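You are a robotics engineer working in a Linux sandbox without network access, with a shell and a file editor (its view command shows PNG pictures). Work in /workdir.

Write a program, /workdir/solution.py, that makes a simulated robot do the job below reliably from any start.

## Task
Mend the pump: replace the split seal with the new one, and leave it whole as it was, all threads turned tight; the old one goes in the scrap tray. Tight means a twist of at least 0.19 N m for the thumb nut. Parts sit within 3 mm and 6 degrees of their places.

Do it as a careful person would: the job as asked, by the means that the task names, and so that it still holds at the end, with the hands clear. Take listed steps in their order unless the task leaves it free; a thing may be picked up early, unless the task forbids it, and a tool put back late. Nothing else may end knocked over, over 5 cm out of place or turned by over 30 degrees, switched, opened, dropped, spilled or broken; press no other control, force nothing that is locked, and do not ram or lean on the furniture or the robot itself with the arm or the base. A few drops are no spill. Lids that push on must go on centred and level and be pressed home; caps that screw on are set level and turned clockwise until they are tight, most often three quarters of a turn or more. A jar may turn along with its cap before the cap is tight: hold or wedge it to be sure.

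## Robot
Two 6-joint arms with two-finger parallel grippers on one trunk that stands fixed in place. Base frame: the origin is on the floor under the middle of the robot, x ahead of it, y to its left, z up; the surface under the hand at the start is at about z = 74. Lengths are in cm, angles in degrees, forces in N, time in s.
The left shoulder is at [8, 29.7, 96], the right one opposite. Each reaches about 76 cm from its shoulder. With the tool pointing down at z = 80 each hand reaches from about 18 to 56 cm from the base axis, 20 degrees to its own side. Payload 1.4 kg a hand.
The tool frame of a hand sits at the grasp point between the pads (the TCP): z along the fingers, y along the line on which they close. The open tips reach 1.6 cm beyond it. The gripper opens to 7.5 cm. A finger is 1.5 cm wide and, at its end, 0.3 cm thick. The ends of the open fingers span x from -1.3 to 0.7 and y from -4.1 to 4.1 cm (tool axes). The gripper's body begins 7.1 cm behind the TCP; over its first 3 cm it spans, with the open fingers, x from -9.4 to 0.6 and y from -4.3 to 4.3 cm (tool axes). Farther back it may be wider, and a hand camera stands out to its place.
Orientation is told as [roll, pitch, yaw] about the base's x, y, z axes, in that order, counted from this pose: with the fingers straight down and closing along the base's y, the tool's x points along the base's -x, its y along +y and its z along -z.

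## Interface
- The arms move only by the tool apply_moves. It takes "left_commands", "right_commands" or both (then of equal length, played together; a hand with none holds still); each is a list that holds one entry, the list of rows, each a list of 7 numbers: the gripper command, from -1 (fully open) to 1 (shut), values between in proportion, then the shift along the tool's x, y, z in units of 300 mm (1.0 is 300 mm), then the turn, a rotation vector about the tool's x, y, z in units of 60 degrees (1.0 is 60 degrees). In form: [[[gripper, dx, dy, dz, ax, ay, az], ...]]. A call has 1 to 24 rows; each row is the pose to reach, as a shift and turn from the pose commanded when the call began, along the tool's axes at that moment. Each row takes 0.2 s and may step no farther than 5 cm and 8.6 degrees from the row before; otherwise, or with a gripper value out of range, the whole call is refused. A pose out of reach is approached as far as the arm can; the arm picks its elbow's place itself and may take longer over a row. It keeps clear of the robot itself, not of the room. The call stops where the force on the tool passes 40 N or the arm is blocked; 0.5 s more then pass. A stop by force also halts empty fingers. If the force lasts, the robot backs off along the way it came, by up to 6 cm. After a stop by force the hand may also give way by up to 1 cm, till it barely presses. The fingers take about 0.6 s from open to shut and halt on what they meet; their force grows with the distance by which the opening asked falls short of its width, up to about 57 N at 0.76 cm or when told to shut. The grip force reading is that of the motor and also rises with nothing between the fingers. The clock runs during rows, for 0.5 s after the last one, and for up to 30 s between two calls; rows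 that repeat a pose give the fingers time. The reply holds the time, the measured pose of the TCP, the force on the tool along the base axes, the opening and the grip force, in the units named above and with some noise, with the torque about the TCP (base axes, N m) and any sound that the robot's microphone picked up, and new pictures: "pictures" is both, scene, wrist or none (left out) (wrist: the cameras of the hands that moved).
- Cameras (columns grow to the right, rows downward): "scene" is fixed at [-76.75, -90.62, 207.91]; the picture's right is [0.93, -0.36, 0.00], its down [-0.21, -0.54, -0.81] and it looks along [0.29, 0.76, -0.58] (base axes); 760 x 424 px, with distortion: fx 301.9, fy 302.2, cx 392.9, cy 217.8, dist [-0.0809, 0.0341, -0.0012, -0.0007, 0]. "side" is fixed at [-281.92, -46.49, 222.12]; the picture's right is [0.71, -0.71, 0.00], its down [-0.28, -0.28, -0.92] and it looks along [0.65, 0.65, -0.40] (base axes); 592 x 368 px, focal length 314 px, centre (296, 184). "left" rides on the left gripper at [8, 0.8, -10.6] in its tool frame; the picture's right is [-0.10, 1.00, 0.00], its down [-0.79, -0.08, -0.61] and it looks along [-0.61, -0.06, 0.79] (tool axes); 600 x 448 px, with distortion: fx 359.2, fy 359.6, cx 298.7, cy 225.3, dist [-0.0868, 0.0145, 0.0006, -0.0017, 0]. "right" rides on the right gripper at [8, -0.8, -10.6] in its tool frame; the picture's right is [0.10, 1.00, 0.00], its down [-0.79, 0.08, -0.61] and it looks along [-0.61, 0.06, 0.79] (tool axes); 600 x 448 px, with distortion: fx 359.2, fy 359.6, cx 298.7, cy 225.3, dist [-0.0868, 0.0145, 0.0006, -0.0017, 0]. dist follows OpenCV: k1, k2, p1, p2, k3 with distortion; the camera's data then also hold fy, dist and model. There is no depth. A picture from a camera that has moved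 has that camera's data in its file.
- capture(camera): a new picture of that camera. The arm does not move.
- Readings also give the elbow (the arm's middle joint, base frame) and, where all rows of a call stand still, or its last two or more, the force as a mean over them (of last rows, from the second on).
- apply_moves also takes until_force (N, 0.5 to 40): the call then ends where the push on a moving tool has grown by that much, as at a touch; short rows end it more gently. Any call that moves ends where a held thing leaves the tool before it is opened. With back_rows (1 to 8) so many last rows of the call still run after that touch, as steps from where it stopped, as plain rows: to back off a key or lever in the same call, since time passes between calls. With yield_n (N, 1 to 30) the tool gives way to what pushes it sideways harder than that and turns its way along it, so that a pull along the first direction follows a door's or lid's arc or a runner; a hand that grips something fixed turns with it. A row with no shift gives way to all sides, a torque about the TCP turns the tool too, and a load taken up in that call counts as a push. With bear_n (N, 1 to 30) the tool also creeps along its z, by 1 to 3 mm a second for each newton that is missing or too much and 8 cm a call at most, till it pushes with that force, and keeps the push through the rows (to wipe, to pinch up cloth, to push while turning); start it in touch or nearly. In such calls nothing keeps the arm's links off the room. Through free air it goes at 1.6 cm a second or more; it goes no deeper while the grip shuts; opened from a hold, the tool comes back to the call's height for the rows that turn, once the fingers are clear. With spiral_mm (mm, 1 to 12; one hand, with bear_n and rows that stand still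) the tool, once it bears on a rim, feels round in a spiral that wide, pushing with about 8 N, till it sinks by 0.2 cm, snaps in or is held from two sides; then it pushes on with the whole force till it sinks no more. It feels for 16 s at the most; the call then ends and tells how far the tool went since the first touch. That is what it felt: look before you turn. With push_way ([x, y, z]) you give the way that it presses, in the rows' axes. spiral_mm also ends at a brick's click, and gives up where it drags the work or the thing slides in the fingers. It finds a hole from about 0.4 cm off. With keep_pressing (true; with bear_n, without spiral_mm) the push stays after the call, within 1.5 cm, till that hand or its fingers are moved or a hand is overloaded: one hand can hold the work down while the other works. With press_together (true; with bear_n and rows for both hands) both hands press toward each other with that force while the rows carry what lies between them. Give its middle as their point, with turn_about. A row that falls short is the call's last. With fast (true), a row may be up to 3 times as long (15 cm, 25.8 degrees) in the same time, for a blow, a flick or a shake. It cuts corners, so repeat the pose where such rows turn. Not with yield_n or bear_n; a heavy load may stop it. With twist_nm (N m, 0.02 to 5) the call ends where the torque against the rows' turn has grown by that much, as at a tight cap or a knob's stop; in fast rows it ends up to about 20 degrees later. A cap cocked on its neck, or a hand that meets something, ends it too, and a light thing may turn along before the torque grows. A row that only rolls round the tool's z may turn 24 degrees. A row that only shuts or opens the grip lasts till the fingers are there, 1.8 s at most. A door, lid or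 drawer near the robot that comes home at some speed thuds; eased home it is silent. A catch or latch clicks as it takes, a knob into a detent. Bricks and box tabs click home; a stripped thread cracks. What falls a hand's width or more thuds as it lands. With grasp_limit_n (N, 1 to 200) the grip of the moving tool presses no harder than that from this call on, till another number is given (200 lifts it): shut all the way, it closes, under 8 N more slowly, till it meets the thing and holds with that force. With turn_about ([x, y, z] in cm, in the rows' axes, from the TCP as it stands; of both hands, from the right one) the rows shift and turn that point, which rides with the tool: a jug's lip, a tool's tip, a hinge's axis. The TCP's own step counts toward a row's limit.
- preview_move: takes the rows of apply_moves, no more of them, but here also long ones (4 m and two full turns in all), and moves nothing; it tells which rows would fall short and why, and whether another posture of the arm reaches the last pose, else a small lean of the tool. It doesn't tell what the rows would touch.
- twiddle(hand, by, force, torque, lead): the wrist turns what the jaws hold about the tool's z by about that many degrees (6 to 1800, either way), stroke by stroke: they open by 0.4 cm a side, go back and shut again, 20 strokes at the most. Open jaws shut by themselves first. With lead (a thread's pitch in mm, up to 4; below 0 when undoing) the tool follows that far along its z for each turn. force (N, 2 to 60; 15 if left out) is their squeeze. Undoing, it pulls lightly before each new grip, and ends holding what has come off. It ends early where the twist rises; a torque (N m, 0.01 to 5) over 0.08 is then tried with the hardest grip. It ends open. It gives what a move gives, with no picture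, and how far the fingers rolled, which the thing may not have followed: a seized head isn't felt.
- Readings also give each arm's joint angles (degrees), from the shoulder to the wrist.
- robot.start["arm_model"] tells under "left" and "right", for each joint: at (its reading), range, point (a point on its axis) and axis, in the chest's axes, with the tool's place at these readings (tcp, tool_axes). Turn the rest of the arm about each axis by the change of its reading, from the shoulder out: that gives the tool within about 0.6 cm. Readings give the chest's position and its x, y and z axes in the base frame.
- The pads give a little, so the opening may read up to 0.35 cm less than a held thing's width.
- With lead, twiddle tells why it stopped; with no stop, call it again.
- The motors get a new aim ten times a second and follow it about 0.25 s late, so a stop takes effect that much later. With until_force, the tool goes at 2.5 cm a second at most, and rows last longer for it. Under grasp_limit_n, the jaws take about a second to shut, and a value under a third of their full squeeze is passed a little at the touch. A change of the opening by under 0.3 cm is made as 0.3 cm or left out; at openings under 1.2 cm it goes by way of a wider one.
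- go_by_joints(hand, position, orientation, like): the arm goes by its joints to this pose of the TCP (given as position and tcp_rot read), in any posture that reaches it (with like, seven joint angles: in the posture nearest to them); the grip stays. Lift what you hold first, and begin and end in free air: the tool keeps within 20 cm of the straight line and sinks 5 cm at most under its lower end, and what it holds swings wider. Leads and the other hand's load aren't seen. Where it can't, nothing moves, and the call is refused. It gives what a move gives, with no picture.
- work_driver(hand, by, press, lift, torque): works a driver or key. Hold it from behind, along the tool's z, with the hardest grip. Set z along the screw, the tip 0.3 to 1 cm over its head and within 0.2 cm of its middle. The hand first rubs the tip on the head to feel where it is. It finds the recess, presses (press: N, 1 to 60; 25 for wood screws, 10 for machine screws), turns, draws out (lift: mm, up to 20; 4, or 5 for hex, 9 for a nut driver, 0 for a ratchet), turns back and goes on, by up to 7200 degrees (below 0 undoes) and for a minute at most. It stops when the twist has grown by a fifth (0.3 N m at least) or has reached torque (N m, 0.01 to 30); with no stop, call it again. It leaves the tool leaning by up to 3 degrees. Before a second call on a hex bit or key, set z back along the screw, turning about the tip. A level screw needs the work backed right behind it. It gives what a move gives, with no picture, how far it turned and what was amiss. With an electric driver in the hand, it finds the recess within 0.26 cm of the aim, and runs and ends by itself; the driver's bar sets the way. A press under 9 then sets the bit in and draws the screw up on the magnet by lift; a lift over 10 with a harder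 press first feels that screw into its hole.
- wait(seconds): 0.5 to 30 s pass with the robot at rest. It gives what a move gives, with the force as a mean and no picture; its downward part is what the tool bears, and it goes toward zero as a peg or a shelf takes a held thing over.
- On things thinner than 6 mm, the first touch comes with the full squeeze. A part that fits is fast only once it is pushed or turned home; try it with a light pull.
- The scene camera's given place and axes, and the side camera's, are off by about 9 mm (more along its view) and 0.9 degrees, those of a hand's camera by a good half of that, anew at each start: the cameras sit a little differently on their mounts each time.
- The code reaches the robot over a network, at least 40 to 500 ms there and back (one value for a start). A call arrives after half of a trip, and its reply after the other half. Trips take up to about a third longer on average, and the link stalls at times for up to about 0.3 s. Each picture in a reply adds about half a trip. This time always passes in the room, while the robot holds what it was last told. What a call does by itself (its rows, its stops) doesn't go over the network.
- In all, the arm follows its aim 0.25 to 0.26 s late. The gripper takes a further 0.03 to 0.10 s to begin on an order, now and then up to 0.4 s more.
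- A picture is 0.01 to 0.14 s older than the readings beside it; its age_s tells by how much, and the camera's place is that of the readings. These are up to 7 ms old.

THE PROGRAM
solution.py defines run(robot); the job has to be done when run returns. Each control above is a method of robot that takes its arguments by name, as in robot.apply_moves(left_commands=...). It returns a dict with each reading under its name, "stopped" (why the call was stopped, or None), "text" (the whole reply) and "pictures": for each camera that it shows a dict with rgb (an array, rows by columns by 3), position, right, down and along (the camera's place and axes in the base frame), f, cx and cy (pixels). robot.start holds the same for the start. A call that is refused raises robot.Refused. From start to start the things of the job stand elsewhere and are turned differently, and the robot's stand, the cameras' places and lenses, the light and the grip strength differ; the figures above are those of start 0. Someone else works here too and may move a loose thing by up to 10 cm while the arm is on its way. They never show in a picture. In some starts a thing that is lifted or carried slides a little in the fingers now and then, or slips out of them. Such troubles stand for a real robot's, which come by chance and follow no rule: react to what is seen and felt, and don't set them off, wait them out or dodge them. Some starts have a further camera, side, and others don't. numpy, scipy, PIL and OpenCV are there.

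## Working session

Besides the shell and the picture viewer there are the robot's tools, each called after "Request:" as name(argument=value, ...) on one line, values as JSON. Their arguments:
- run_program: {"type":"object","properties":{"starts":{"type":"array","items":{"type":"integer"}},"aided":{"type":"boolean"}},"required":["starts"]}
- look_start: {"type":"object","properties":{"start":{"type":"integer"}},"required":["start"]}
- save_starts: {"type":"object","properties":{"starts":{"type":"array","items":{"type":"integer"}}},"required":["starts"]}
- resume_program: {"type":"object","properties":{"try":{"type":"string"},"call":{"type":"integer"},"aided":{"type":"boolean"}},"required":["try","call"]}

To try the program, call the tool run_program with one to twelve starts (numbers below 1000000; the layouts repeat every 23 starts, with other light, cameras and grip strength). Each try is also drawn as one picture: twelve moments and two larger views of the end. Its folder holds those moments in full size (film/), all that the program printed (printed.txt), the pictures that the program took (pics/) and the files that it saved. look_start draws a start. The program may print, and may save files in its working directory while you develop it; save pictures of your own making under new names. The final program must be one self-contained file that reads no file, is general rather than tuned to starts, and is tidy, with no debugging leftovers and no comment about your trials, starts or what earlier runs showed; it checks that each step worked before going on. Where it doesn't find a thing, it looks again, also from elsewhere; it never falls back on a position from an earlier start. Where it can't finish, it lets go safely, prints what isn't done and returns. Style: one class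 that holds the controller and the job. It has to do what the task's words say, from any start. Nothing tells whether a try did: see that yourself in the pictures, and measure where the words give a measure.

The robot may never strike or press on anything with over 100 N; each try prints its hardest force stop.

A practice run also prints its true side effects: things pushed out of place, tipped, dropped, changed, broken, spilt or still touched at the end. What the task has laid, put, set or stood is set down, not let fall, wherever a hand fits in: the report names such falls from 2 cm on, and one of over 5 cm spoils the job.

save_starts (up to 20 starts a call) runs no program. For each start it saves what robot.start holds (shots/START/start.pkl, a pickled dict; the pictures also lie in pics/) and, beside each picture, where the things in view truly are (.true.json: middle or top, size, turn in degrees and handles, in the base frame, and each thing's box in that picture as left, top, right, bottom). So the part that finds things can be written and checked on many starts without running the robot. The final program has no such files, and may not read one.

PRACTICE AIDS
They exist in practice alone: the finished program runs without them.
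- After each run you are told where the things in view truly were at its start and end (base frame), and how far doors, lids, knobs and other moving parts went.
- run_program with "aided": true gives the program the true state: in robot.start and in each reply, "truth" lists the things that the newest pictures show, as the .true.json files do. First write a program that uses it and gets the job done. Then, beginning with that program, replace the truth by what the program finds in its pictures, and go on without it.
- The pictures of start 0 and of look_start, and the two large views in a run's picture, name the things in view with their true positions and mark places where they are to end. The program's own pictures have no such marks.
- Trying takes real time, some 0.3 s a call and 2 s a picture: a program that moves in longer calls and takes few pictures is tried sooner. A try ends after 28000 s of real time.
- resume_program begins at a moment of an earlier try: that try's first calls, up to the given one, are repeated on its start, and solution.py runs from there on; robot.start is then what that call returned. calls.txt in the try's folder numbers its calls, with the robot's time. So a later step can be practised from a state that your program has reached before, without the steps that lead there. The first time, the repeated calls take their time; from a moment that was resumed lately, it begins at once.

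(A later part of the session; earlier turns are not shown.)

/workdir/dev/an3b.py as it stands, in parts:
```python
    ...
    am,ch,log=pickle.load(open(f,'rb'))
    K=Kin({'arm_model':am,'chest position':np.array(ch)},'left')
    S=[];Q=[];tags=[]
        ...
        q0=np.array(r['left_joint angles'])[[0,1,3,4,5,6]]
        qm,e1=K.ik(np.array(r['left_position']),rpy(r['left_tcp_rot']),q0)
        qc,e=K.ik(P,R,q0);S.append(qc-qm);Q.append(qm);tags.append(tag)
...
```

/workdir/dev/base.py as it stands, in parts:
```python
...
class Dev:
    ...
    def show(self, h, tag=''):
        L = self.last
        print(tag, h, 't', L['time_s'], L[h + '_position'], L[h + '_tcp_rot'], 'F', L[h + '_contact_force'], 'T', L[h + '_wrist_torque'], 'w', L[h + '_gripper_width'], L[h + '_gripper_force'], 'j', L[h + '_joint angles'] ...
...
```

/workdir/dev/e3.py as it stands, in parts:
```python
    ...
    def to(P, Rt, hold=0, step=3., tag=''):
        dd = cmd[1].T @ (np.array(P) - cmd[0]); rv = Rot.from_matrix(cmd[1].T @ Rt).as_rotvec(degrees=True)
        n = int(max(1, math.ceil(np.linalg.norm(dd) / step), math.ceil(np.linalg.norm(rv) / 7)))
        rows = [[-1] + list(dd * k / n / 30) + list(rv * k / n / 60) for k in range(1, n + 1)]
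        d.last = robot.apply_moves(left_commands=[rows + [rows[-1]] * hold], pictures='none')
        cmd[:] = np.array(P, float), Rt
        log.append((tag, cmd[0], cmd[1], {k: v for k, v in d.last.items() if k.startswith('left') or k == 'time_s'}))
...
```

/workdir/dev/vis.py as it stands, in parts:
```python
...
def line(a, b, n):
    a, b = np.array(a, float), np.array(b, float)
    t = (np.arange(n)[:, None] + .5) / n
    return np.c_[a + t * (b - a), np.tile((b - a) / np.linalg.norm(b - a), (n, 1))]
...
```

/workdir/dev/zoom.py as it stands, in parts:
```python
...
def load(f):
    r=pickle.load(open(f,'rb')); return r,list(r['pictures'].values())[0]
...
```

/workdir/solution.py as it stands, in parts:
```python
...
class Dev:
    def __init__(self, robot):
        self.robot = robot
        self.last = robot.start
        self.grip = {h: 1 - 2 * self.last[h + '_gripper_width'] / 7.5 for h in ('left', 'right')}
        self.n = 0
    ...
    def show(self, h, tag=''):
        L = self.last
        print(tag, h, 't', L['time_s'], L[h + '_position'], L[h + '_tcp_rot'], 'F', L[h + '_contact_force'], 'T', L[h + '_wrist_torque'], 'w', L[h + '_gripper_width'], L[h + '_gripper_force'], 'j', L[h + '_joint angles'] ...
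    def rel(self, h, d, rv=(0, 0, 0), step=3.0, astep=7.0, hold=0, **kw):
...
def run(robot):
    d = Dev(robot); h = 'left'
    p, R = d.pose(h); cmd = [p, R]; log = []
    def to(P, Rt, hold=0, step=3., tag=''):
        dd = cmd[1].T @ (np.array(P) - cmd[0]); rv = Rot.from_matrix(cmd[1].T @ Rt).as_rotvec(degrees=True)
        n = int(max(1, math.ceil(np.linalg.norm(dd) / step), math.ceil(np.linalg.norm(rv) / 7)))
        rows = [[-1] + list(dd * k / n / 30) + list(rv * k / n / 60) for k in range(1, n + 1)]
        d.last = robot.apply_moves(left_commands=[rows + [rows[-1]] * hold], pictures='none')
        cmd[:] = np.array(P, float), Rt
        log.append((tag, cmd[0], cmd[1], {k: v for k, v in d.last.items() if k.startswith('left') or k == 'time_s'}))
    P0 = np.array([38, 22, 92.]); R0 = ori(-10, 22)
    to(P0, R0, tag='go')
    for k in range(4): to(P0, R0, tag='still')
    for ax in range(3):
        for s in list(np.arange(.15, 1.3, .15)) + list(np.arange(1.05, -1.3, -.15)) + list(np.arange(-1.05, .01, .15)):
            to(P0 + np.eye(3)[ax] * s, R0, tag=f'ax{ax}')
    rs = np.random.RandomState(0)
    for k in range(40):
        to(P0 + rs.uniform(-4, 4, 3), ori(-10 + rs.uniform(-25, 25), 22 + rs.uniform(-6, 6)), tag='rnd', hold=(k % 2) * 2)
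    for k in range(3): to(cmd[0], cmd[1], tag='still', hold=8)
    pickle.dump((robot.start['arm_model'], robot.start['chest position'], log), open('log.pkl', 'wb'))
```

```bash
cd /workdir; cat > dev/p1_geom.py <<'EOF'
"""Replaces the split seal of a dosing pump.

Lengths are in cm and angles in degrees. Poses are 4x4 matrices, and unless said otherwise they are
given in the bench frame: its origin lies on the service board under the pump's axis, z points up, y runs
along the yoke and x away from the robot.
"""
from types import SimpleNamespace as Record

import cv2
import numpy as np
from numpy.linalg import inv, norm
from scipy.spatial.transform import Rotation


# ---------------------------------------------------------------- poses

def frame(position=(0, 0, 0), axes=None):
    pose = np.eye(4)
    pose[:3, 3] = position
    if axes is not None:
        pose[:3, :3] = axes
    return pose


def rot(vector):
    return Rotation.from_rotvec(vector, degrees=True).as_matrix()


def attitude(yaw, tilt, roll=0.0):
    """Tool axes with the fingers raised from straight down by tilt, toward the heading yaw."""
    return Rotation.from_euler('xyz', [roll, -tilt, yaw], degrees=True).as_matrix() @ np.diag([-1.0, 1.0, -1.0])


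def carry(pose, points):
    return np.asarray(points) @ pose[:3, :3].T + pose[:3, 3]


def nudged(pose, step):
    """The pose shifted by step[:3] and turned about its own origin by step[3:]."""
    return frame(pose[:3, 3] + step[:3], rot(step[3:]) @ pose[:3, :3])


def gap(to, start):
    """The step that nudges start onto to."""
    turn = Rotation.from_matrix(to[:3, :3] @ start[:3, :3].T).as_rotvec(degrees=True)
    return np.r_[to[:3, 3] - start[:3, 3], turn]


def raised(pose, height):
    return frame((0, 0, height)) @ pose


def spread(*sigmas):
    return np.diag(np.square(sigmas).astype(float))


# ---------------------------------------------------------------- arm kinematics

JOINTS = [0, 1, 3, 4, 5, 6]
DEAD_BAND = np.array([0.22, 0.62, 0.56, 0.6, 0.52, 0.36])


def forward(chain, angles):
    """The tool's pose and its Jacobian (cm and degrees a degree), in the base frame."""
    moved, axes, points = np.eye(4), [], []
    for axis, point, turn in zip(chain.axes, chain.points, Rotation.from_rotvec(
            chain.axes * (angles - chain.at)[:, None], degrees=True).as_matrix()):
        axes.append(moved[:3, :3] @ axis)
        points.append(carry(moved, point))
        moved = moved @ frame(point - turn @ point, turn)
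    tool = moved @ chain.tool
    return tool, np.c_[np.radians(np.cross(axes, tool[:3, 3] - points)), axes].T


def inverse(chain, pose, seed, margin=0.0):
    """Joint angles for a pose in the base frame, and by how much they miss it."""
    low, high = chain.range[:, 0] + margin, chain.range[:, 1] - margin
    angles, weight = np.clip(seed, low, high), np.array([1, 1, 1, 0.2, 0.2, 0.2])
    for _ in range(30):
        tool, jacobian = forward(chain, angles)
        miss = gap(pose, tool) * weight
        if norm(miss) < 0.002:
            break
        jacobian = jacobian * weight[:, None]
        step = np.linalg.solve(jacobian.T @ jacobian + 1e-4 * np.eye(6), jacobian.T @ miss)
        angles = np.clip(angles + step * min(1, 20 / np.abs(step).max()), low, high)
    return angles, norm(miss)


# ---------------------------------------------------------------- shapes

def prism(radius, low, high, half=(0, 0), hole=0.0, at=None, rims=(0, 1)):
    """An upright cylinder or, with half, a box whose corners are rounded; rims lists the ends that show."""
    return Record(radius=radius, ends=(low, high), half=np.array(half, float), hole=hole,
                  at=np.eye(4) if at is None else at, rims=rims)


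def segment(start, end):
    """Edge samples along a line. A sample is a row of six: a point and the edge's direction there."""
    start, way = np.array(start, float), np.subtract(end, start)
    count = max(2, round(norm(way) / 0.25))
    return np.c_[start + (np.arange(count)[:, None] + 0.5) / count * way, np.tile(way / norm(way), (count, 1))]


def polyline(points):
    return np.vstack([segment(a, b) for a, b in zip(points, points[1:])])


def circle(radius, height, half=(0, 0)):
    count = 4 * max(2, round(radius * 8))
    angle = (np.arange(count) + 0.5) * 2 * np.pi / count
    cos, sin = np.cos(angle), np.sin(angle)
    return np.c_[radius * cos + np.sign(cos) * half[0], radius * sin + np.sign(sin) * half[1],
                 np.full(count, height), -sin, cos, np.zeros(count)]


def outline(solid, eye):
    """The edge samples of a prism seen from eye: its rims and the two sides of its silhouette."""
    eye, (hx, hy), radius, edges = carry(inv(solid.at), eye)[:2], solid.half, solid.radius, []
    for height in (solid.ends[k] for k in solid.rims):
        if radius > 0.3:
            edges.append(circle(radius, height, solid.half))
        for side in (-1, 1) if hy else ():
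            edges.append(segment((side * (hx + radius), -hy, height), (side * (hx + radius), hy, height)))
            edges.append(segment((-hx, side * (hy + radius), height), (hx, side * (hy + radius), height)))
    if solid.hole:
        edges.append(circle(solid.hole, solid.ends[1]))
    corners = np.array([(hx, hy), (hx, -hy), (-hx, hy), (-hx, -hy)]) - eye
    distance = np.maximum(norm(corners, axis=1), radius + 0.01)
    for side in (-1, 1) if solid.ends[1] - solid.ends[0] > 0.2 else ():
        bearing = np.arctan2(corners[:, 1], corners[:, 0]) + side * np.arcsin(radius / distance)
        k = np.argmax(side * np.sin(bearing - np.arctan2(-eye[1], -eye[0])))
        x, y = eye + np.sqrt(distance[k] ** 2 - radius ** 2) * np.array([np.cos(bearing[k]), np.sin(bearing[k])])
        edges.append(segment((x, y, solid.ends[0]), (x, y, solid.ends[1])))
    return carry_edges(solid.at, np.vstack(edges))


def carry_edges(pose, edges):
    return np.c_[carry(pose, edges[:, :3]), edges[:, 3:] @ pose[:3, :3].T]


def placed(shape, pose):
    return [Record(**{**vars(solid), 'at': pose @ solid.at}) for solid in shape]


def hidden(points, eye, solid):
    """Which of the points the prism hides from eye."""
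    into = inv(solid.at)
    start = carry(into, points)
    ray = carry(into, eye) - start + 1e-9
    half = solid.half + solid.radius * (0.7 if solid.half[1] else 1) - 0.02
    a, b = (np.r_[-half, solid.ends[0] + 0.02] - start) / ray, (np.r_[half, solid.ends[1] - 0.02] - start) / ray
    enter, leave = np.maximum(np.minimum(a, b).max(1), 0), np.minimum(np.maximum(a, b).min(1), 1)
    if solid.half[1]:
        return enter < leave
    nearest = -(start[:, :2] * ray[:, :2]).sum(1) / (ray[:, :2] ** 2).sum(1)
    nearest = np.clip(nearest, enter, np.maximum(enter, leave))
    return (enter < leave) & (norm(start[:, :2] + nearest[:, None] * ray[:, :2], axis=1) < solid.radius - 0.02)


def seen_edges(shape, eye, others=()):
    edges = np.vstack([outline(solid, eye) for solid in shape])
    for solid in [*shape, *others]:
        edges = edges[~hidden(edges[:, :3], eye, solid)]
    return edges


STUD_Y, STUD_TOP = 4.5, 14.0
BLOCK = [prism(0.1, 0.3, 3.18, (3.46, 5.56)), prism(1.75, 3.2, 5.0),
         prism(0.01, -0.03, 0.0, (1.0, 3.0), at=frame((-3.61, 0, 1.7), rot((0, -90, 0))), rims=(1,))]
for _side in (-1, 1):
    _port = frame((0, 0, 1.75), rot((-90 * _side, 0, 0)))
    BLOCK += [prism(0.39, 3.2, STUD_TOP, at=frame((0, _side * STUD_Y, 0))),
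              prism(0.58, 5.7, 7.45, at=_port, rims=()), prism(1.22, 7.45, 7.78, at=_port)]
SEAL = [prism(2.58, 0, 1.0, hole=1.8)]
CYLINDER = [prism(2.29, 0, 6.4, hole=1.8)]
PISTON = [prism(1.74, 0, 1.6), prism(1.1, 1.6, 3.2), prism(0.59, 3.2, 10.3, rims=(1,))]
BUSH = [prism(2.28, 0.6, 1.6), prism(1.05, 1.6, 2.4, rims=())]
YOKE = [prism(0.8, 0, 1.0, (0.87, 5.1), hole=1.17)]
NUT = [prism(0.9, 0, 0.5, rims=(0,)), prism(1.34, 0.55, 1.55, hole=0.45)]

# The two edges of a finger that show against the background, in the tool frame with the jaws shut.
FINGER_INNER = np.array([(0.55, 0.02, 1.58), (-0.35, 0.02, 1.58), (-0.95, 0.02, 1.12), (-1.49, 0.03, 0.57),
                         (-2.41, 0.06, -0.55), (-3.35, 0.115, -1.66), (-4.6, 0.2, -3.0)])
FINGER_OUTER = np.array([(0.62, 0.3, 1.42), (0.62, 0.54, 0.11), (0.62, 0.72, -0.92), (0.62, 0.9, -1.47),
                         (0.62, 1.28, -2.38), (0.62, 1.76, -3.53), (0.62, 2.18, -4.51), (0.55, 2.41, -5.04)])
FINGER_ROOT = np.array([(0.45, 2.55, -5.5), (0.5, 2.6, -7.5), (0.5, 0, -8), (-7, 0, -5.5)])


def fingers(points, width):
    return [(points + (0, width / 2, 0)) * (1, side, 1) for side in (-1, 1)]


# ---------------------------------------------------------------- pictures

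def picture_pose(picture):
    axes = Rotation.from_matrix(np.c_[picture['right'], picture['down'], picture['along']])
    return frame(picture['position'], axes.as_matrix())


def make_view(picture):
    """A picture with its lens and its colour gradients; free marks the pixels that may be used."""
    smooth = cv2.GaussianBlur(24 * np.sqrt(picture['rgb'].astype(np.float32) + 20), (0, 0), 0.9)
    free = np.zeros(smooth.shape[:2], np.float32)
    free[3:-3, 3:-3] = 1
    return Record(rgb=picture['rgb'], focal=np.array([picture['f'], picture.get('fy', picture['f'])]),
                  centre=np.array([picture['cx'], picture['cy']]), dist=picture.get('dist', np.zeros(5)), free=free,
                  du=cv2.Sobel(smooth, -1, 1, 0) / 8, dv=cv2.Sobel(smooth, -1, 0, 1) / 8)


def project(view, points):
    """Pixels of points given in the camera's frame."""
    x, y = np.moveaxis(np.clip(points[..., :2] / np.maximum(points[..., 2:], 0.5), -1.4, 1.4), -1, 0)
    k1, k2, p1, p2, k3 = view.dist
    r = x * x + y * y
    gain = 1 + r * (k1 + r * (k2 + r * k3))
    bent = [x * gain + 2 * p1 * x * y + p2 * (r + 2 * x * x), y * gain + p1 * (r + 2 * y * y) + 2 * p2 * x * y]
    return np.stack(bent, -1) * view.focal + view.centre


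def sample(image, pixels):
    pixels = pixels.astype(np.float32)
    return cv2.remap(image, pixels[..., 0], pixels[..., 1], cv2.INTER_LINEAR)


def project_edges(view, pose, edges):
    """The pixels of edge samples and the edges' normals there."""
    pixels = project(view, carry(pose, edges[:, :3]))
    along = project(view, carry(pose, edges[:, :3] + 0.01 * edges[:, 3:])) - pixels
    return pixels, along[:, ::-1] * (-1, 1) / (norm(along, axis=1)[:, None] + 1e-9)


def edge_strength(view, pixels, normals):
    """The contrast across each edge (rows) at each of the pixels tried for it (columns)."""
    du, dv = sample(view.du, pixels), sample(view.dv, pixels)
    nu, nv = normals.astype(np.float32).T[:, :, None, None]
    return np.sqrt(np.maximum(((du * nu + dv * nv) ** 2 - 2 * (du * nv - dv * nu) ** 2).mean(-1), 0))


def match_edges(view, pixels, normals, blur):
    """For each sample the offset along its normal to the edges nearby, its weight, and how well it matches."""
    steps = np.arange(-3 * blur - 1, 3 * blur + 1.01, 0.5)
    strength = edge_strength(view, pixels[:, None] + steps[:, None] * normals[:, None], normals)
    before, here, after = strength[:, :-2], strength[:, 1:-1], strength[:, 2:]
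    peak = (here > before) & (here >= after)
    offset = steps[1:-1] + peak * 0.25 * (before - after) / np.minimum(before - 2 * here + after, -1e-6)
    votes = peak * here ** 2 / (here ** 2 + 16) * np.exp(-0.5 * (offset / blur) ** 2)
    total = votes.sum(1)
    weight = np.minimum(total, 1) * total / (total + 0.15)
    return (votes * offset).sum(1) / (total + 1e-9), weight, votes.max(1)


def fit_edges(view, edges_from, place, prior, tries=3):
    """Fits a model to a picture.

    place(step) is the model's pose in the camera's frame, for a step of six with the covariance prior, and
    edges_from(eye) gives its edge samples. Returns the step, its covariance and the share of edges found.
    """
    def linearise(step):
        pose = place(step)
        edges = edges_from(inv(pose)[:3, 3])
        if len(edges):
            edges = edges[sample(view.free, project(view, carry(pose, edges[None, :, :3])))[0] > 0.99]
        if len(edges) < 12:
            return edges, None
        pixels = project(view, carry(pose, edges[:, :3]))
        moved = [project(view, carry(place(step + 0.01 * unit), edges[:, :3])) for unit in np.eye(6)]
        return edges, 100 * (np.stack(moved, -1) - pixels[..., None])

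    def refine(step):
        for blur in (3.0, 2.0, 1.4, 1.0):
            if blur > 1.2 * reach and blur > 1.5:
                continue
            edges, flow = linearise(step)
            if flow is None:
                return nothing
            for _ in range(3):
                pixels, normals = project_edges(view, place(step), edges)
                offset, weight, quality = match_edges(view, pixels, normals, blur)
                slope = np.einsum('ij,ijk->ik', normals, flow)
                weight = weight / (blur ** 2 * (1 + len(edges) / 150))
                cov = inv(slope.T @ (slope * weight[:, None]) + stiffness)
                step = step + cov @ (slope.T @ (weight * offset) - stiffness @ step)
        merit = quality.mean() - 0.15 * (step @ stiffness @ step) / np.sqrt(len(edges))
        return Record(step=step, cov=cov, quality=quality.mean(), merit=merit, count=len(edges))

    stiffness, nothing = inv(prior), Record(step=np.zeros(6), cov=prior, quality=0.0, merit=-1.0, count=0)
    edges, flow = linearise(np.zeros(6))
    if flow is None:
        return nothing
    flow = flow.mean(0)
    scatter = flow @ prior @ flow.T + 0.5 * np.eye(2)
    reach = min(np.sqrt(scatter.diagonal().max()), 16)
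    steps = np.arange(-3 * reach, 3 * reach + 1, 1.5)
    shifts = np.stack(np.meshgrid(steps, steps), -1).reshape(-1, 2)
    pixels, normals = project_edges(view, place(np.zeros(6)), edges[::1 + len(edges) // 400])
    strength = edge_strength(view, pixels[:, None] + shifts, normals) ** 2
    score = cv2.GaussianBlur((strength / (strength + 25)).mean(0).reshape(len(steps), -1), (0, 0), 0.8)
    score -= 0.003 * np.einsum('ij,jk,ik->i', shifts, inv(scatter), shifts).reshape(score.shape)
    peaks = np.flatnonzero(score >= cv2.dilate(score, np.ones((3, 3))))
    starts = shifts[peaks[np.argsort(-score.ravel()[peaks])[:tries]]] @ (prior @ flow.T @ inv(scatter)).T
    return max(map(refine, [np.zeros(6), *starts]), key=lambda fit: fit.merit)


def fit_mount(view, mount, width, prior):
    """Fits the camera's pose in the tool frame to the fingers that it shows."""
    edges = np.vstack([polyline(line) for edge in (FINGER_INNER, FINGER_OUTER) for line in fingers(edge, width)])
    return fit_edges(view, lambda eye: edges, lambda step: inv(nudged(mount, step)), prior)


def mask_hand(view, mount, width):
    hand = np.zeros(view.free.shape, np.uint8)
    for finger in fingers(np.vstack([FINGER_INNER[::-1], FINGER_OUTER, FINGER_ROOT]), width):
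        cv2.fillPoly(hand, [project(view, carry(inv(mount), finger)).round().astype(np.int32)], 1)
    body = project(view, carry(inv(mount), [(0.7, y, -6.2) for y in (-8, -4, 0, 4, 8)]))
    cv2.fillPoly(hand, [np.vstack([body, body[::-1] + (0, 999)]).round().astype(np.int32)], 1)
    view.free[cv2.dilate(hand, np.ones((9, 9), np.uint8)) > 0] = 0
EOF
cat > dev/t_mount.py <<'EOF'
import sys,pickle,time; sys.path.insert(0,'dev')
from p1_geom import *
np.set_printoptions(precision=2,suppress=True,linewidth=200)
X=[];ims=[]
for s in range(20):
    st=pickle.load(open(f'shots/{s}/start.pkl','rb'))
    for h in('left','right'):
        p=st['pictures'][h];r=st[h+'_tcp_rot'];tool=frame(st[h+'_position'],attitude(r[2],-r[1],r[0]))
        m=inv(tool)@picture_pose(p);v=make_view(p);t=time.time()
        f=fit_mount(v,m,7.5,spread(.4,.4,.4,.4,.4,.4))
        X.append(f.step)
        if s<10: print(s,h,m[:3,3],f.step,round(f.quality,2),np.sqrt(f.cov.diagonal()),round(time.time()-t,2))
        if s<3:
            mask_hand(v,nudged(m,f.step),7.5);ims.append((p['rgb'][:,:,::-1]**.5*16*(1-v.free[...,None]*.6)).astype(np.uint8)[::2,::2])
print(np.mean(X,0),np.std(X,0))
cv2.imwrite('pics/a.png',np.vstack([np.hstack(ims[:3]),np.hstack(ims[3:])]))
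EOF
python3 dev/t_mount.py
```

```text
0 left [  8.1    0.78 -10.66] [-0.66 -0.02  0.37  0.09  0.26 -0.17] 0.92 [0.03 0.08 0.04 0.2  0.22 0.29] 0.05
0 right [  7.94  -0.76 -10.72] [ 0.1  -0.03  0.1  -0.17  0.03 -0.04] 0.94 [0.04 0.08 0.04 0.19 0.24 0.28] 0.04
1 left [  7.9    0.88 -10.66] [ 0.03  0.05 -0.07  0.01  0.24  0.15] 0.9 [0.04 0.08 0.05 0.19 0.25 0.29] 0.04
1 right [  7.95  -0.8  -10.74] [ 0.69  0.8  -0.36 -0.15  0.05 -0.25] 0.92 [0.04 0.09 0.05 0.18 0.25 0.29] 0.04
2 left [  7.88   0.68 -10.65] [ 0.36  0.27 -0.85 -0.21  0.13  0.24] 0.94 [0.04 0.09 0.05 0.2  0.25 0.29] 0.04
2 right [  7.96  -0.79 -10.74] [-0.54  0.14  0.76 -0.05  0.11 -0.12] 0.92 [0.03 0.08 0.04 0.19 0.22 0.28] 0.04
3 left [  7.9    0.67 -10.69] [ 0.04  0.29  0.58 -0.01 -0.19 -0.12] 0.9 [0.04 0.08 0.04 0.18 0.23 0.28] 0.04
3 right [  7.97  -0.79 -10.73] [-0.4  -0.44  0.67 -0.09  0.11 -0.11] 0.9 [0.04 0.08 0.04 0.19 0.23 0.28] 0.04
4 left [  8.1    0.73 -10.67] [-0.33 -0.53  0.46  0.38  0.15  0.05] 0.94 [0.03 0.08 0.04 0.19 0.23 0.28] 0.04
4 right [  7.97  -0.76 -10.71] [-0.38 -0.02  0.29  0.42  0.08 -0.19] 0.94 [0.03 0.08 0.04 0.19 0.23 0.28] 0.05
5 left [  7.78   0.79 -10.67] [-0.38 -0.03  0.28 -0.23 -0.12  0.11] 0.89 [0.03 0.08 0.04 0.2  0.22 0.29] 0.04
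5 right [  7.94  -0.79 -10.76] [-0.28 -0.23  1.    0.09  0.14 -0.11] 0.88 [0.03 0.08 0.04 0.18 0.23 0.28] 0.04
6 left [  7.84   0.7  -10.65] [-0.4  -0.26  0.28  0.39 -0.18 -0.06] 0.92 [0.03 0.08 0.04 0.2  0.22 0.29] 0.04
6 right [  7.93  -0.81 -10.75] [-0.07  0.84 -0.07 -0.11 -0.12 -0.29] 0.49 [0.06 0.1  0.07 0.28 0.32 0.31] 0.04
7 left [  7.85   0.8  -10.66] [ 0.55  0.33  0.12 -0.09  0.36  0.17] 0.92 [0.04 0.08 0.05 0.18 0.25 0.28] 0.04
7 right [  7.89  -0.78 -10.71] [-0.22 -0.   -0.39 -0.43 -0.19  0.15] 0.9 [0.04 0.09 0.04 0.2  0.23 0.29] 0.05
8 left [  8.1    0.78 -10.69] [-0.15  0.27  0.21  0.14  0.22 -0.09] 0.91 [0.04 0.08 0.04 0.19 0.24 0.29] 0.04
8 right [  7.97  -0.74 -10.72] [ 0.21  0.25 -0.31  0.02 -0.15 -0.17] 0.93 [0.04 0.09 0.05 0.19 0.24 0.29] 0.05
9 left [  7.82   0.82 -10.68] [ 0.74 -0.25 -0.09 -0.14  0.05  0.26] 0.93 [0.04 0.08 0.05 0.18 0.25 0.28] 0.05
9 right [  7.91  -0.77 -10.73] [-0.58  0.32  0.23 -0.24  0.18 -0.04] 0.88 [0.03 0.09 0.04 0.2  0.22 0.29] 0.04
[-0.05  0.03  0.14 -0.03  0.05 -0.  ] [0.37 0.31 0.44 0.27 0.16 0.2 ]
```

View /workdir/pics/a.png

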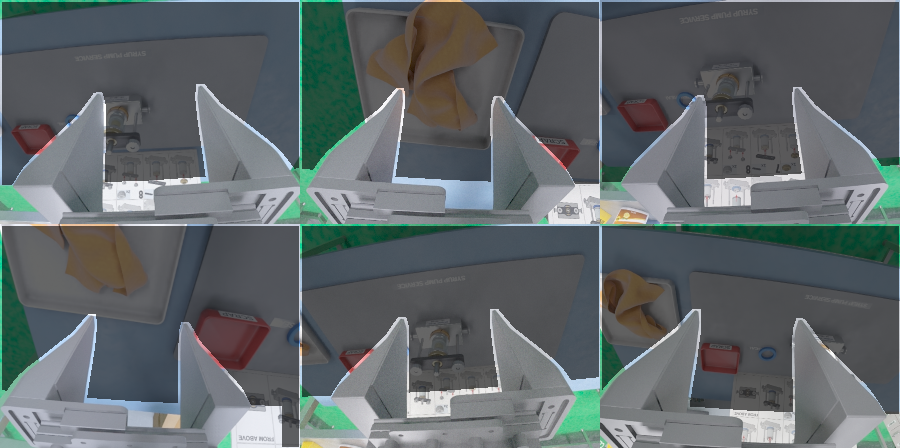

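```bash
cd /workdir; python3 - <<'EOF'
s=open('dev/p1_geom.py').read()
old=s[s.index("def fit_mount"):s.index("def mask_hand")]
new='''def fit_mount(view, mount, width):
    """The camera's true pose in the tool frame, from the fingers that it shows, and the share of edges found."""
    edges = np.vstack([polyline(line) for edge in (FINGER_INNER, FINGER_OUTER) for line in fingers(edge, width)])
    fits = []
    for depth in (0, -0.6, 0.6, -1.2, 1.2):
        guess = mount @ frame((0, 0, depth))
        fit = fit_edges(view, lambda eye: edges, lambda step: inv(nudged(guess, step)), spread(*[0.45] * 6))
        fits.append((nudged(guess, fit.step), fit.quality))
    return max(fits, key=lambda fit: fit[1])


'''
s=s.replace(old,new)
s+='''

def rays(view, pixels):
    """Directions in the camera's frame for pixels."""
    flat = cv2.undistortPoints(np.reshape((pixels - view.centre) / view.focal, (-1, 1, 2)), np.eye(3), view.dist)
    return np.c_[flat[:, 0], np.ones(len(flat))]


def on_level(view, pixels, height):
    """Where the rays through pixels meet a level plane."""
    ways = rays(view, pixels) @ view.pose[:3, :3].T
    return view.pose[:3, 3] + ways * ((height - view.pose[2, 3]) / np.minimum(ways[:, 2:], -0.05))


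def colour_mask(view, colour):
    hue, saturation, value = cv2.split(cv2.cvtColor(cv2.GaussianBlur(view.rgb, (0, 0), 1), cv2.COLOR_RGB2HSV))
    middle, width, least = COLOURS[colour]
    return (np.abs((hue.astype(int) - middle + 90) % 180 - 90) <= width) & (saturation >= least) & (value > 35)


def blobs(view, colour, least=20):
    """The pixels of each patch of a colour."""
    count, labels = cv2.connectedComponents((colour_mask(view, colour) & (view.free > 0)).astype(np.uint8))
    sizes = np.bincount(labels.ravel(), minlength=count)
    return [np.argwhere(labels == k)[:, ::-1].astype(float) for k in range(1, count) if sizes[k] >= least]
'''
s=s.replace('''# ---------------------------------------------------------------- pictures
''','''# ---------------------------------------------------------------- pictures

# Hue, its tolerance and the least saturation, on OpenCV's scales.
COLOURS = {'orange': (15, 10, 80), 'blue': (109, 10, 165), 'red': (177, 8, 120)}

''')
open('dev/p1_geom.py','w').write(s)
EOF
cat > dev/p2_ctl.py <<'EOF'


# ---------------------------------------------------------------- the job

BOARD_HEIGHT = 74.8
OPEN = 7.5
SEATS = {'old seal': (SEAL, (0, 0, 3.2)), 'cylinder': (CYLINDER, (0, 0, 4.2)), 'piston': (PISTON, (0, 0, 5.0)),
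         'bush': (BUSH, (0, 0, 10.0)), 'yoke': (YOKE, (0, 0, 11.6)),
         'left nut': (NUT, (0, STUD_Y, 12.6)), 'right nut': (NUT, (0, -STUD_Y, 12.6))}


class PumpMender:
    """Drives the arms, keeps track of where the hands and the parts are, and mends the pump."""

    def __init__(self, robot):
        self.robot, self.readings = robot, robot.start
        self.arms = {name: self.make_arm(name) for name in ('left', 'right')}
        self.arm = self.arms['left']
        self.bench = frame((0, 0, BOARD_HEIGHT))
        self.parts = {name: Record(name=name, shape=shape, pose=frame(seat), seated=True)
                      for name, (shape, seat) in SEATS.items()}

    def make_arm(self, name):
        model, chest = self.readings['arm_model'][name], np.array(self.readings['chest position'])
        axes = np.array(model['axis'])[JOINTS]
        tool = frame(chest + model['tcp'], Rotation.from_matrix(np.transpose(model['tool_axes'])).as_matrix())
        chain = Record(at=np.array(model['at'])[JOINTS], range=np.array(model['range'])[JOINTS], tool=tool,
                       points=chest + np.array(model['point'])[JOINTS], axes=axes / norm(axes, axis=1)[:, None])
        arm = Record(name=name, chain=chain, slack=np.zeros(6), opening=OPEN, sightings=[], travel=0.0,
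                     angles=chain.at, held=None, grip=None)
        self.update(arm)
        arm.given_mount = arm.mount = inv(arm.read) @ picture_pose(self.readings['pictures'][name])
        return arm

    # ------------------------------------------------------------ where the hand is

    def update(self, arm, read=None):
        """Takes in the newest readings of an arm."""
        if read is None:
            roll, pitch, yaw = self.readings[f'{arm.name}_tcp_rot']
            read = frame(self.readings[f'{arm.name}_position'], attitude(yaw, -pitch, roll))
        angles, _ = inverse(arm.chain, read, np.array(self.readings[f'{arm.name}_joint angles'])[JOINTS], -2)
        arm.travel += norm(angles - arm.angles)
        arm.read, arm.angles, arm.width = read, angles, self.readings[f'{arm.name}_gripper_width']

    def error_sources(self, arm, angles):
        """How each lasting error (bench, joint zeros, camera mount) at its usual size shifts the tool."""
        tool, jacobian = forward(arm.chain, angles)
        tool = inv(self.bench) @ tool
        bench = np.eye(6)
        bench[:3, 3:] = np.radians(np.cross(np.eye(3), tool[:3, 3])).T
        joints = np.kron(np.eye(2), self.bench[:3, :3].T) @ jacobian
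        mount = np.vstack([np.zeros((3, 3)), tool[:3, :3]])
        return np.hstack([bench * (0.7, 0.7, 0.5, 0.2, 0.2, 1.5), joints * (0.5, 0.7, 0.7, 2, 2, 2), 0.4 * mount])

    def error(self, arm, angles):
        """The step from the read to the true tool pose and its covariance: a regression on the sightings."""
        def covariance(a, b):
            near = np.exp(-0.5 * (norm(a.angles - b.angles) / 25) ** 2)
            recent = np.exp(-abs(a.travel - b.travel) / 8)
            return a.sources @ b.sources.T + near * by_posture + recent * by_play

        by_posture, by_play = spread(0.12, 0.12, 0.12, 0.35, 0.35, 0.35), spread(0.05, 0.05, 0.05, 0.15, 0.15, 0.15)
        here = Record(angles=angles, sources=self.error_sources(arm, angles),
                      travel=arm.travel + norm(angles - arm.angles))
        known = sorted(arm.sightings, key=lambda s: norm(s.angles - angles) + 0.01 * (arm.travel - s.travel))[:14]
        if not known:
            return np.zeros(6), covariance(here, here)
        among = np.block([[covariance(a, b) + (a is b) * a.noise for b in known] for a in known])
        across = np.hstack([covariance(here, s) for s in known])
        gain = np.linalg.solve(among, across.T).T
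        return gain @ np.concatenate([s.step for s in known]), covariance(here, here) - gain @ across.T

    def tool(self):
        """The true pose of the working hand."""
        return nudged(inv(self.bench) @ self.arm.read, self.error(self.arm, self.arm.angles)[0])

    def aim(self, goal):
        """The pose that has to be read for the hand to truly be at goal."""
        angles, _ = inverse(self.arm.chain, self.bench @ goal, self.arm.angles)
        read = self.bench @ nudged(goal, -self.error(self.arm, angles)[0])
        angles, _ = inverse(self.arm.chain, read, angles)
        return self.bench @ nudged(goal, -self.error(self.arm, angles)[0])

    # ------------------------------------------------------------ moving

    def follow(self, path, rest=0, **options):
        """Plays a path of (pose as read, opening) with the working arm.

        A joint stays put until its command is a dead band away from it, so the command leads each joint by
        that much the way it is to go.
        """
        arm = self.arm
        while path:
            angles, slack = arm.angles, arm.slack
            start = last = forward(arm.chain, angles + slack)[0]
            rows, way = [], np.zeros(6)
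            while path and len(rows) < 21 - rest:
                (pose, arm.opening), path = path[0], path[1:]
                ahead, _ = inverse(arm.chain, pose, angles, 1.0)
                change, angles = ahead - angles, ahead
                way = np.where(np.abs(change) > 0.02, np.where(way * change > 0, way, 0) + change, way)
                slack = np.clip(slack + 8 * change, np.minimum(slack, -DEAD_BAND), np.maximum(slack, DEAD_BAND))
                step = gap(forward(arm.chain, angles + slack)[0], last)
                count = 1 + int(max(norm(step[:3]) / 4.8, norm(step[3:]) / 8.4))
                for _ in range(count):
                    last = nudged(last, step / count)
                    shift = gap(inv(start) @ last, np.eye(4))
                    rows.append([1 - 2 * arm.opening / OPEN, *(shift[:3] / 30).tolist(), *(shift[3:] / 60).tolist()])
            before = arm.angles
            rows += rows[-1:] * (0 if path else rest)
            self.readings = self.robot.apply_moves(**{f'{arm.name}_commands': [rows[:24]]}, pictures='none', **options)
            self.update(arm)
            short = angles - arm.angles
            sliding = (np.abs(way) > 0.1) & (np.abs(arm.angles - before) > 0.1) & (np.abs(short) < DEAD_BAND)
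            arm.slack = np.where(sliding, np.sign(way) * DEAD_BAND, slack + short)
            if self.readings['stopped']:
                arm.slack = np.zeros(6)
                return False
        return True

    def move(self, *goals, pace=2.5, opening=None, rest=0, **options):
        """Takes the hand through the goals in straight lines, by pace cm a row."""
        arm, path = self.arm, []
        arm.slack, last = np.clip(arm.slack, -4 * DEAD_BAND, 4 * DEAD_BAND), arm.read
        for goal in map(self.aim, goals):
            step = gap(goal, last)
            count = 1 + int(max(norm(step[:3]) / pace, norm(step[3:]) / min(6, 4 * pace)))
            path += [(nudged(last, step * k / count), arm.opening if opening is None else opening)
                     for k in range(1, count + 1)]
            last = goal
        return self.follow(path, rest, **options)

    def settle(self, goal, within=0.06, tries=5):
        """Moves to goal in free air, and corrects until the hand is there."""
        for _ in range(tries):
            self.move(goal, pace=1.5)
            miss = gap(goal, self.tool())
            if norm(miss[:2]) < within and abs(miss[2]) < 2 * within and norm(miss[3:]) < 0.6 + 4 * within:
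                return True
        return False

    def set_jaws(self, opening, **options):
        self.follow([(self.arm.read, opening)], rest=2, **options)

    # ------------------------------------------------------------ seeing

    def pump_shape(self):
        return BLOCK + [solid for part in self.parts.values() if part.seated for solid in placed(part.shape, part.pose)]

    def held_shape(self, tool):
        return placed(self.arm.held.shape, tool @ self.arm.grip) if self.arm.held else []

    def snapshot(self):
        arm = self.arm
        picture = self.robot.capture(camera=arm.name)['pictures'][arm.name]
        self.update(arm, picture_pose(picture) @ inv(arm.given_mount))
        return make_view(picture)

    def look(self):
        """Takes a picture and, where it shows the pump, learns from it where the hand truly is."""
        view = self.snapshot()
        mask_hand(view, self.arm.mount, self.arm.width)
        view.registered = self.register(view)
        view.pose = self.tool() @ self.arm.mount
        return view

    def fit_pump(self, view, tool, prior):
        shape, held = self.pump_shape(), self.held_shape(tool)
        return fit_edges(view, lambda eye: seen_edges(shape, eye, held),
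                         lambda step: inv(nudged(tool, step) @ self.arm.mount), prior)

    def register(self, view):
        arm, tool = self.arm, self.tool()
        prior = 2 * self.error(arm, arm.angles)[1]
        fit = self.fit_pump(view, tool, prior)
        if fit.count < 150 or fit.quality < 0.38:
            return False
        noise = inv(inv(fit.cov) - 0.99 * inv(prior))
        step = gap(nudged(tool, noise @ inv(fit.cov) @ fit.step), inv(self.bench) @ arm.read)
        arm.sightings.append(Record(angles=arm.angles, travel=arm.travel, step=step, noise=noise,
                                    sources=self.error_sources(arm, arm.angles)))
        return True

    def calibrate_mount(self):
        """Finds where the camera sits on the hand from the look of the open fingers."""
        view = self.snapshot()
        self.arm.mount, quality = fit_mount(view, self.arm.given_mount, self.arm.width)
        mask_hand(view, self.arm.mount, self.arm.width)
        return view if quality > 0.7 else None

    def find_pump(self):
        """Sets the bench frame: tries the pump's model at each patch with the colour of the old seal."""
        for x, y, yaw in ((29, 12, 0), (27, 22, 15), (28, 6, -25), (22, 14, 0)):
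            self.bench = frame((0, 0, BOARD_HEIGHT))
            self.move(frame((x, y, 25), attitude(yaw, 22)), opening=OPEN, rest=1)
            view = self.calibrate_mount()
            if view is None:
                continue
            tool, found = self.tool(), []
            view.pose = tool @ self.arm.mount
            for patch in blobs(view, 'orange'):
                points = on_level(view, patch, 3.8)[:, :2]
                if np.ptp(points, axis=0).max() > 9 or np.ptp(points, axis=0).max() < 2:
                    continue
                centre = np.array([points[:, 0].min() + 2.6, np.mean([points[:, 1].min(), points[:, 1].max()]), 0])
                for turn in (0, -10, 10):
                    guess = inv(frame(centre, rot((0, 0, turn)))) @ tool
                    fit = self.fit_pump(view, guess, spread(0.8, 0.8, 0.6, 2, 2, 3))
                    if fit.count > 500:
                        found.append((fit.quality, tool @ inv(nudged(guess, fit.step))))
            quality, pump = max(found, key=lambda entry: entry[0], default=(0, None))
            if quality > 0.48:
                seal = carry(pump, (0, 0, 3.8))
                self.bench = frame((seal[0], seal[1], BOARD_HEIGHT), rot((0, 0, gap(pump, np.eye(4))[5])))
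                if self.register(view):
                    return
        raise RuntimeError('the pump was not found')
EOF
cat > dev/p9_dev.py <<'EOF'


# ======================= development only =======================
import pickle, os, sys, base64, zlib, time
np.set_printoptions(precision=2, suppress=True, linewidth=200)
_fit_edges = fit_edges
FITS = []
def fit_edges(view, edges_from, place, prior, **kw):
    f = _fit_edges(view, edges_from, place, prior, **kw)
    pose = place(f.step); E = edges_from(inv(pose)[:3, 3]) if f.count else []
    if len(E):
        E = E[sample(view.free, project(view, carry(pose, E[None, :, :3])))[0] > .99]
    if len(E):
        uv, n = project_edges(view, pose, E); f.uv = uv; f.q = match_edges(view, uv, n, 1.)[2]
    FITS.append((view, f))
    return f
def describe(T):
    r = Rotation.from_matrix(T[:3, :3] @ np.diag([-1., 1, -1])).as_euler('xyz', degrees=True)
    return '%s yaw %.1f tilt %.1f roll %.1f' % (T[:3, 3], r[2], -r[1], r[0])
class Proxy:
    def __init__(s, robot): s.r = robot; s.n = 0; s.start = robot.start; s.Refused = robot.Refused; s.truth = robot.start.get('truth')
    def __getattr__(s, k):
        f = getattr(s.r, k)
        def g(*a, **kw):
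            s.n += 1; r = f(*a, **kw); s.truth = r.get('truth', s.truth)
            if r.get('stopped'): print('   [call %d stopped: %s]' % (s.n, r['stopped']))
            extra = [l for l in r.get('text', '').split('\n') if not l.startswith(('left_', 'right_', 'time_s', 'chest', 'taken', 'left joints allow', 'right joints allow'))]
            if extra: print('   [call %d] %s' % (s.n, ' | '.join(extra)))
            return r
        return g
class Dev(PumpMender):
    VERBOSE = True
    def __init__(self, robot):
        robot = Proxy(robot); self.k = 0; self.views = []
        if 'arm_model' in robot.start and not globals().get('STATE'):
            super().__init__(robot)
        else:
            self.__dict__.update(pickle.loads(zlib.decompress(base64.b64decode(STATE))))
            self.robot = robot; robot.n = self.calls
            if 'left_position' in robot.start: self.readings = robot.start
    def checkpoint(self, tag):
        self.calls = self.robot.n
        d = {k: v for k, v in self.__dict__.items() if k not in ('robot', 'views')}
        d['readings'] = {k: v for k, v in d['readings'].items() if k not in ('pictures', 'truth')}
        open('state_%s.txt' % tag, 'w').write(base64.b64encode(zlib.compress(pickle.dumps(d))).decode())
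        print('== checkpoint', tag, 'call', self.robot.n, 't', self.readings['time_s'])
    def snapshot(self):
        self.flush(); v = super().snapshot(); self.k += 1; v.k = self.k; self.views.append(v)
        v.meta = dict(read=self.arm.read, angles=self.arm.angles, width=self.arm.width, call=self.robot.n, arm=self.arm.name, travel=self.arm.travel)
        return v
    def flush(self):
        for v in self.views:
            fits = [f for w, f in FITS if w is v]
            if len(fits) > 4: fits = [f for f in fits if getattr(f, 'show', 0)] or sorted(fits, key=lambda f: -f.quality * min(f.count, 300))[:2]
            d = {k: x for k, x in vars(v).items() if k not in ('du', 'dv', 'free', 'rgb')}
            d['png'] = cv2.imencode('.png', v.rgb)[1]; d['fits'] = [(f.uv, f.q, f.quality) for f in fits if hasattr(f, 'uv')]
            pickle.dump(d, open('v%03d.pkl' % v.k, 'wb'))
        self.views = []; FITS.clear()
    def register(self, view):
        before = self.tool(); view.meta.update(tool0=before, cov0=self.error(self.arm, self.arm.angles)[1], mount=self.arm.mount, bench=self.bench, pump=self.pump_shape(), held=self.held_shape(np.eye(4)))
        ok = super().register(view); f = FITS[-1][1]; f.show = 1
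        if self.VERBOSE: print('  v%d reg %s q %.2f n %d step %s sd %s' % (view.k, ok, f.quality, f.count, f.step, np.sqrt(f.cov.diagonal())))
        return ok
    def say(self, tag):
        R, h = self.readings, self.arm.name
        print(tag, describe(self.tool()), 'w', R[h + '_gripper_width'], R[h + '_gripper_force'], 'F', R[h + '_contact_force'], 'T', R[h + '_wrist_torque'], 'sl', self.arm.slack)
    def true(self, *names):
        for t in self.robot.truth or []:
            if any(n in t['name'] for n in names) and 'centre' in t: print('     truth', t['name'], t['centre'], 'yaw', t.get('yaw'), 'tilt', t.get('tilt'))
EOF
cat > dev/mk.sh <<'EOF'
#!/bin/bash
# mk.sh experiment.py [state file]
cd /workdir
{ cat dev/p1_geom.py dev/p2_ctl.py; [ -f dev/p3_job.py ] && cat dev/p3_job.py; cat dev/p9_dev.py; [ -n "$2" ] && echo "STATE = '$(cat $2)'"; cat $1; } > solution.py
python3 -m py_compile solution.py
EOF
chmod +x dev/mk.sh
cat > dev/show.py <<'EOF'
import sys,pickle,numpy as np,cv2,glob
# show.py run cols scale crop(u0,u1,v0,v1|all) ids... ; rotated upright
run,cols,sc,crop=sys.argv[1],int(sys.argv[2]),float(sys.argv[3]),sys.argv[4]
ids=[]
for a in sys.argv[5:]:
    ids+=list(range(int(a.split('-')[0]),int(a.split('-')[1])+1)) if '-' in a else [int(a)]
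u0,u1,v0,v1=(0,600,0,448) if crop=='all' else map(int,crop.split(','))
ims=[]
for k in ids:
    try: d=pickle.load(open(f'runs/{run}/v{k:03d}.pkl','rb'))
    except FileNotFoundError: continue
    im=cv2.resize(np.ascontiguousarray(cv2.imdecode(d['png'],1)[v0:v1,u0:u1,::-1]),None,fx=sc,fy=sc,interpolation=cv2.INTER_CUBIC if sc>1 else cv2.INTER_AREA)
    import os
    for uv,q,Q in ([] if os.environ.get('RAW') else d['fits']):
        for p,a in zip(uv,q):
            x,y=((p-(u0,v0)+.5)*sc-.5).round().astype(int)
            if 0<=x<im.shape[1] and 0<=y<im.shape[0]: im[y:y+1+(sc>1.5),x:x+1+(sc>1.5)]=(0,255,0) if a>.3 else (0,0,255)
    im=np.ascontiguousarray(im[::-1,::-1]);cv2.putText(im,str(k),(3,14),0,.5,(0,255,255),1);ims.append(im)
while len(ims)%cols: ims.append(ims[0]*0)
cv2.imwrite('pics/s.png',np.vstack([np.hstack(ims[i:i+cols]) for i in range(0,len(ims),cols)]))
EOF
cat > dev/e4.py <<'EOF'
def run(robot):
    d = Dev(robot)
    try:
        print(os.getcwd(), os.path.exists('/workdir/dev/e4.py'))
        d.find_pump(); print(d.bench[:3, 3], gap(d.bench, np.eye(4))[5])
        for P, yaw, tilt in [((-7, 0, 18), 0, 20), ((-3, 4.5, 17), 0, 10), ((0, 4.5, 17), 0, 0)]:
            g = frame(P, attitude(yaw, tilt)); d.move(g, opening=5); d.say('moved'); d.look(); d.say('seen ')
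        for k in range(4):
            d.move(g); d.say('again')
        d.look()
        g = frame((0.1, 4.5, 14.4), attitude(0, 0))
        d.settle(g); d.say('at nut'); d.look(); d.say('at nut')
        d.checkpoint('nut')
        for k in range(8):
            r = d.readings = d.robot.twiddle(hand='left', by=-180, force=20, lead=-1.25)
            d.update(d.arm); d.say('tw'); d.robot.capture(camera='left'); d.true('nut')
            if r['left_gripper_force'] > 5: break
        d.look()
    finally:
        d.flush()
EOF
dev/mk.sh dev/e4.py
```

```text
(no output)
```

Request:
run_program(starts=[0], aided=true)

```text
start 0: the program ran to its end; ended at 66 s after 22 calls; force stops 0; side effects: none; picture: runs/006_start0/film.png
truly, at the start (base frame, cm): new seal middle [52.9, 2.8, 75.3], turned 132.0 degrees; pump cylinder middle [49.0, 16.0, 82.2], turned -90.0 degrees; pump piston middle [49.0, 16.0, 85.0], turned -90.0 degrees; stroke spacer middle [49.0, 16.0, 82.2], turned -90.0 degrees; guide bush middle [49.0, 16.0, 86.0], turned -90.0 degrees; pump yoke middle [49.0, 16.0, 86.9], turned -90.0 degrees; thumb nut middle [49.0, 20.5, 88.2], turned -90.0 degrees; split seal middle [49.0, 16.0, 78.5], turned -90.0 degrees; scrap tray top [58.0, -10.5, 75.2], turned -90.0 degrees; orange cloth middle [44.4, -32.3, 76.5], its own corners [[53.0, -29.8, 74.5], [51.2, -36.8, 74.5], [47.8, -36.5, 75.0], [38.3, -24.0, 74.5]], 26% lying open; cloth tray middle [46.0, -32.5, 75.2], turned -90.0 degrees; scrap tray middle [58.0, -10.5, 76.2], turned -90.0 degrees; valve block middle [49.0, 16.0, 81.8], turned -90.0 degrees; service board middle [49.0, 16.0, 74.4], turned -90.0 degrees
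truly, at the end (base frame, cm): new seal middle [52.9, 2.8, 75.3], turned 132.0 degrees; pump cylinder middle [49.0, 16.0, 82.2], turned -90.0 degrees; pump piston middle [48.9, 16.0, 85.0], turned -90.0 degrees; guide bush middle [49.0, 16.0, 86.0], turned -90.0 degrees; pump yoke middle [48.9, 16.0, 86.9], turned -90.0 degrees; thumb nut middle [48.9, 20.5, 88.2], turned -90.0 degrees; split seal middle [49.0, 16.0, 78.5], turned -90.0 degrees; scrap tray top [58.0, -10.5, 75.2], turned -90.0 degrees; valve block middle [49.0, 16.0, 81.8], turned -90.0 degrees; orange cloth middle [44.4, -32.3, 76.5], its own corners [[53.0, -29.8, 74.5], [51.2, -36.8, 74.5], [47.8, -36.5, 75.0], [38.3, -24.0, 74.5]], 26% lying open; service board middle [49.0, 16.0, 74.4], turned -90.0 degrees; cloth tray middle [46.0, -32.5, 75.2], turned -90.0 degrees; pump leaflet middle [76.4, 16.3, 87.3], turned -90.0 degrees; scrap tray middle [58.0, -10.5, 76.2], turned -90.0 degrees; pink mailer front wall middle [45.0, 23.7, 50.1], turned to 0.0 degrees (shut 90.0, open 0.0)
truly, parts that move: pink mailer front wall turns from 90 (shut) to 0 (open) degrees: 0 at the start, 0 to 0 on the way, 0 at the end
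0.58 18.32] yaw -0.1 tilt 19.5 roll -0.2 w 5.01 0.0 F [-6.0, 2.2, -0.9] T [0.05, 0.01, 0.06] sl [-0.22  0.62 -1.51 -0.6  -0.52 -0.36]
moved [-2.87  4.47 17.11] yaw 0.2 tilt 10.3 roll -0.2 w 5.01 0.1 F [-7.3, 0.9, -1.0] T [0.05, -0.14, 0.06] sl [-0.22  0.62 -0.56  0.6  -0.52 -0.36]
  v3 reg True q 0.61 n 1128 step [ 0.14 -0.1   0.21 -0.12  0.23  0.21] sd [0.04 0.03 0.04 0.13 0.14 0.18]
seen  [-2.67  4.4  17.3 ] yaw 0.3 tilt 10.0 roll -0.3 w 5.01 0.1 F [-7.3, 0.9, -1.0] T [0.05, -0.14, 0.06] sl [-0.22  0.62 -0.56  0.6  -0.52 -0.36]
moved [-0.16  4.56 16.92] yaw -0.2 tilt -0.2 roll 0.4 w 5.01 0.1 F [-9.5, 1.7, -2.2] T [0.04, -0.13, 0.06] sl [-0.22  0.62 -1.22  0.6  -0.52 -0.36]
  v4 reg True q 0.55 n 1098 step [ 0.14 -0.08  0.04 -0.13 -0.07  0.07] sd [0.03 0.02 0.04 0.12 0.12 0.16]
seen  [ 0.02  4.49 16.98] yaw -0.1 tilt -0.1 roll 0.2 w 5.01 0.1 F [-9.5, 1.7, -2.2] T [0.04, -0.13, 0.06] sl [-0.22  0.62 -1.22  0.6  -0.52 -0.36]
again [-0.2   4.51 16.45] yaw 0.1 tilt -0.8 roll -0.0 w 5.01 0.1 F [7.7, -1.0, 1.3] T [0.02, 0.04, 0.0] sl [-0.19 -0.62 -0.59 -0.6  -0.52 -0.28]
again [-0.22  4.54 17.12] yaw 0.1 tilt -0.5 roll 0.1 w 5.01 0.2 F [5.0, -1.4, 0.7] T [-0.02, 0.0, 0.0] sl [ 0.06 -0.62 -0.56 -0.01  0.52 -0.41]
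again [-0.19  4.52 17.04] yaw -0.2 tilt -0.5 roll 0.2 w 5.01 0.0 F [-7.6, 1.1, -2.8] T [-0.04, -0.03, 0.04] sl [ 0.06 -0.09 -0.07 -1.17  0.46 -0.23]
again [-0.32  4.65 16.36] yaw 0.3 tilt -1.1 roll 0.2 w 5.01 0.0 F [6.5, -1.3, 0.9] T [0.05, 0.06, -0.06] sl [-0.08 -0.7  -0.98 -0.6  -0.01  0.36]
  v5 reg True q 0.55 n 1090 step [-0.13 -0.   -0.06 -0.11  0.22 -0.14] sd [0.03 0.02 0.04 0.11 0.11 0.15]
at nut [-0.32  4.66 14.17] yaw 0.2 tilt -0.9 roll 0.2 w 5.01 0.5 F [-5.8, 0.4, -0.6] T [-0.05, 0.05, -0.01] sl [-0.22  1.   -1.56 -0.73  0.52  0.24]
  v6 reg True q 0.57 n 1092 step [ 0.05 -0.08  0.06 -0.22  0.05 -0.03] sd [0.02 0.02 0.03 0.1  0.1  0.14]
at nut [-0.26  4.63 14.25] yaw 0.1 tilt -1.0 roll -0.0 w 5.01 0.5 F [-5.8, 0.4, -0.6] T [-0.05, 0.05, -0.01] sl [-0.22  1.   -1.56 -0.73  0.52  0.24]
== checkpoint nut call 19 t 18.2
   [call 20 stopped: the grip shut on nothing]
   [call 20] fingers rolled: -9.0 | strokes: 1 | stopped: the grip shut on nothing
tw [ 2.21  6.3  12.73] yaw 42.2 tilt 6.4 roll -1.0 w 0.0 32.7 F [-1.2, 0.4, -0.6] T [0.0, 0.0, 0.01] sl [-0.22  1.   -1.56 -0.73  0.52  0.24]
     truth thumb nut [48.9, 20.5, 88.2] yaw -90.0 tilt 0
  v7 reg True q 0.47 n 388 step [ 0.19  0.08 -0.03 -0.53  0.64  0.01] sd [0.02 0.01 0.03 0.1  0.16 0.21]
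```

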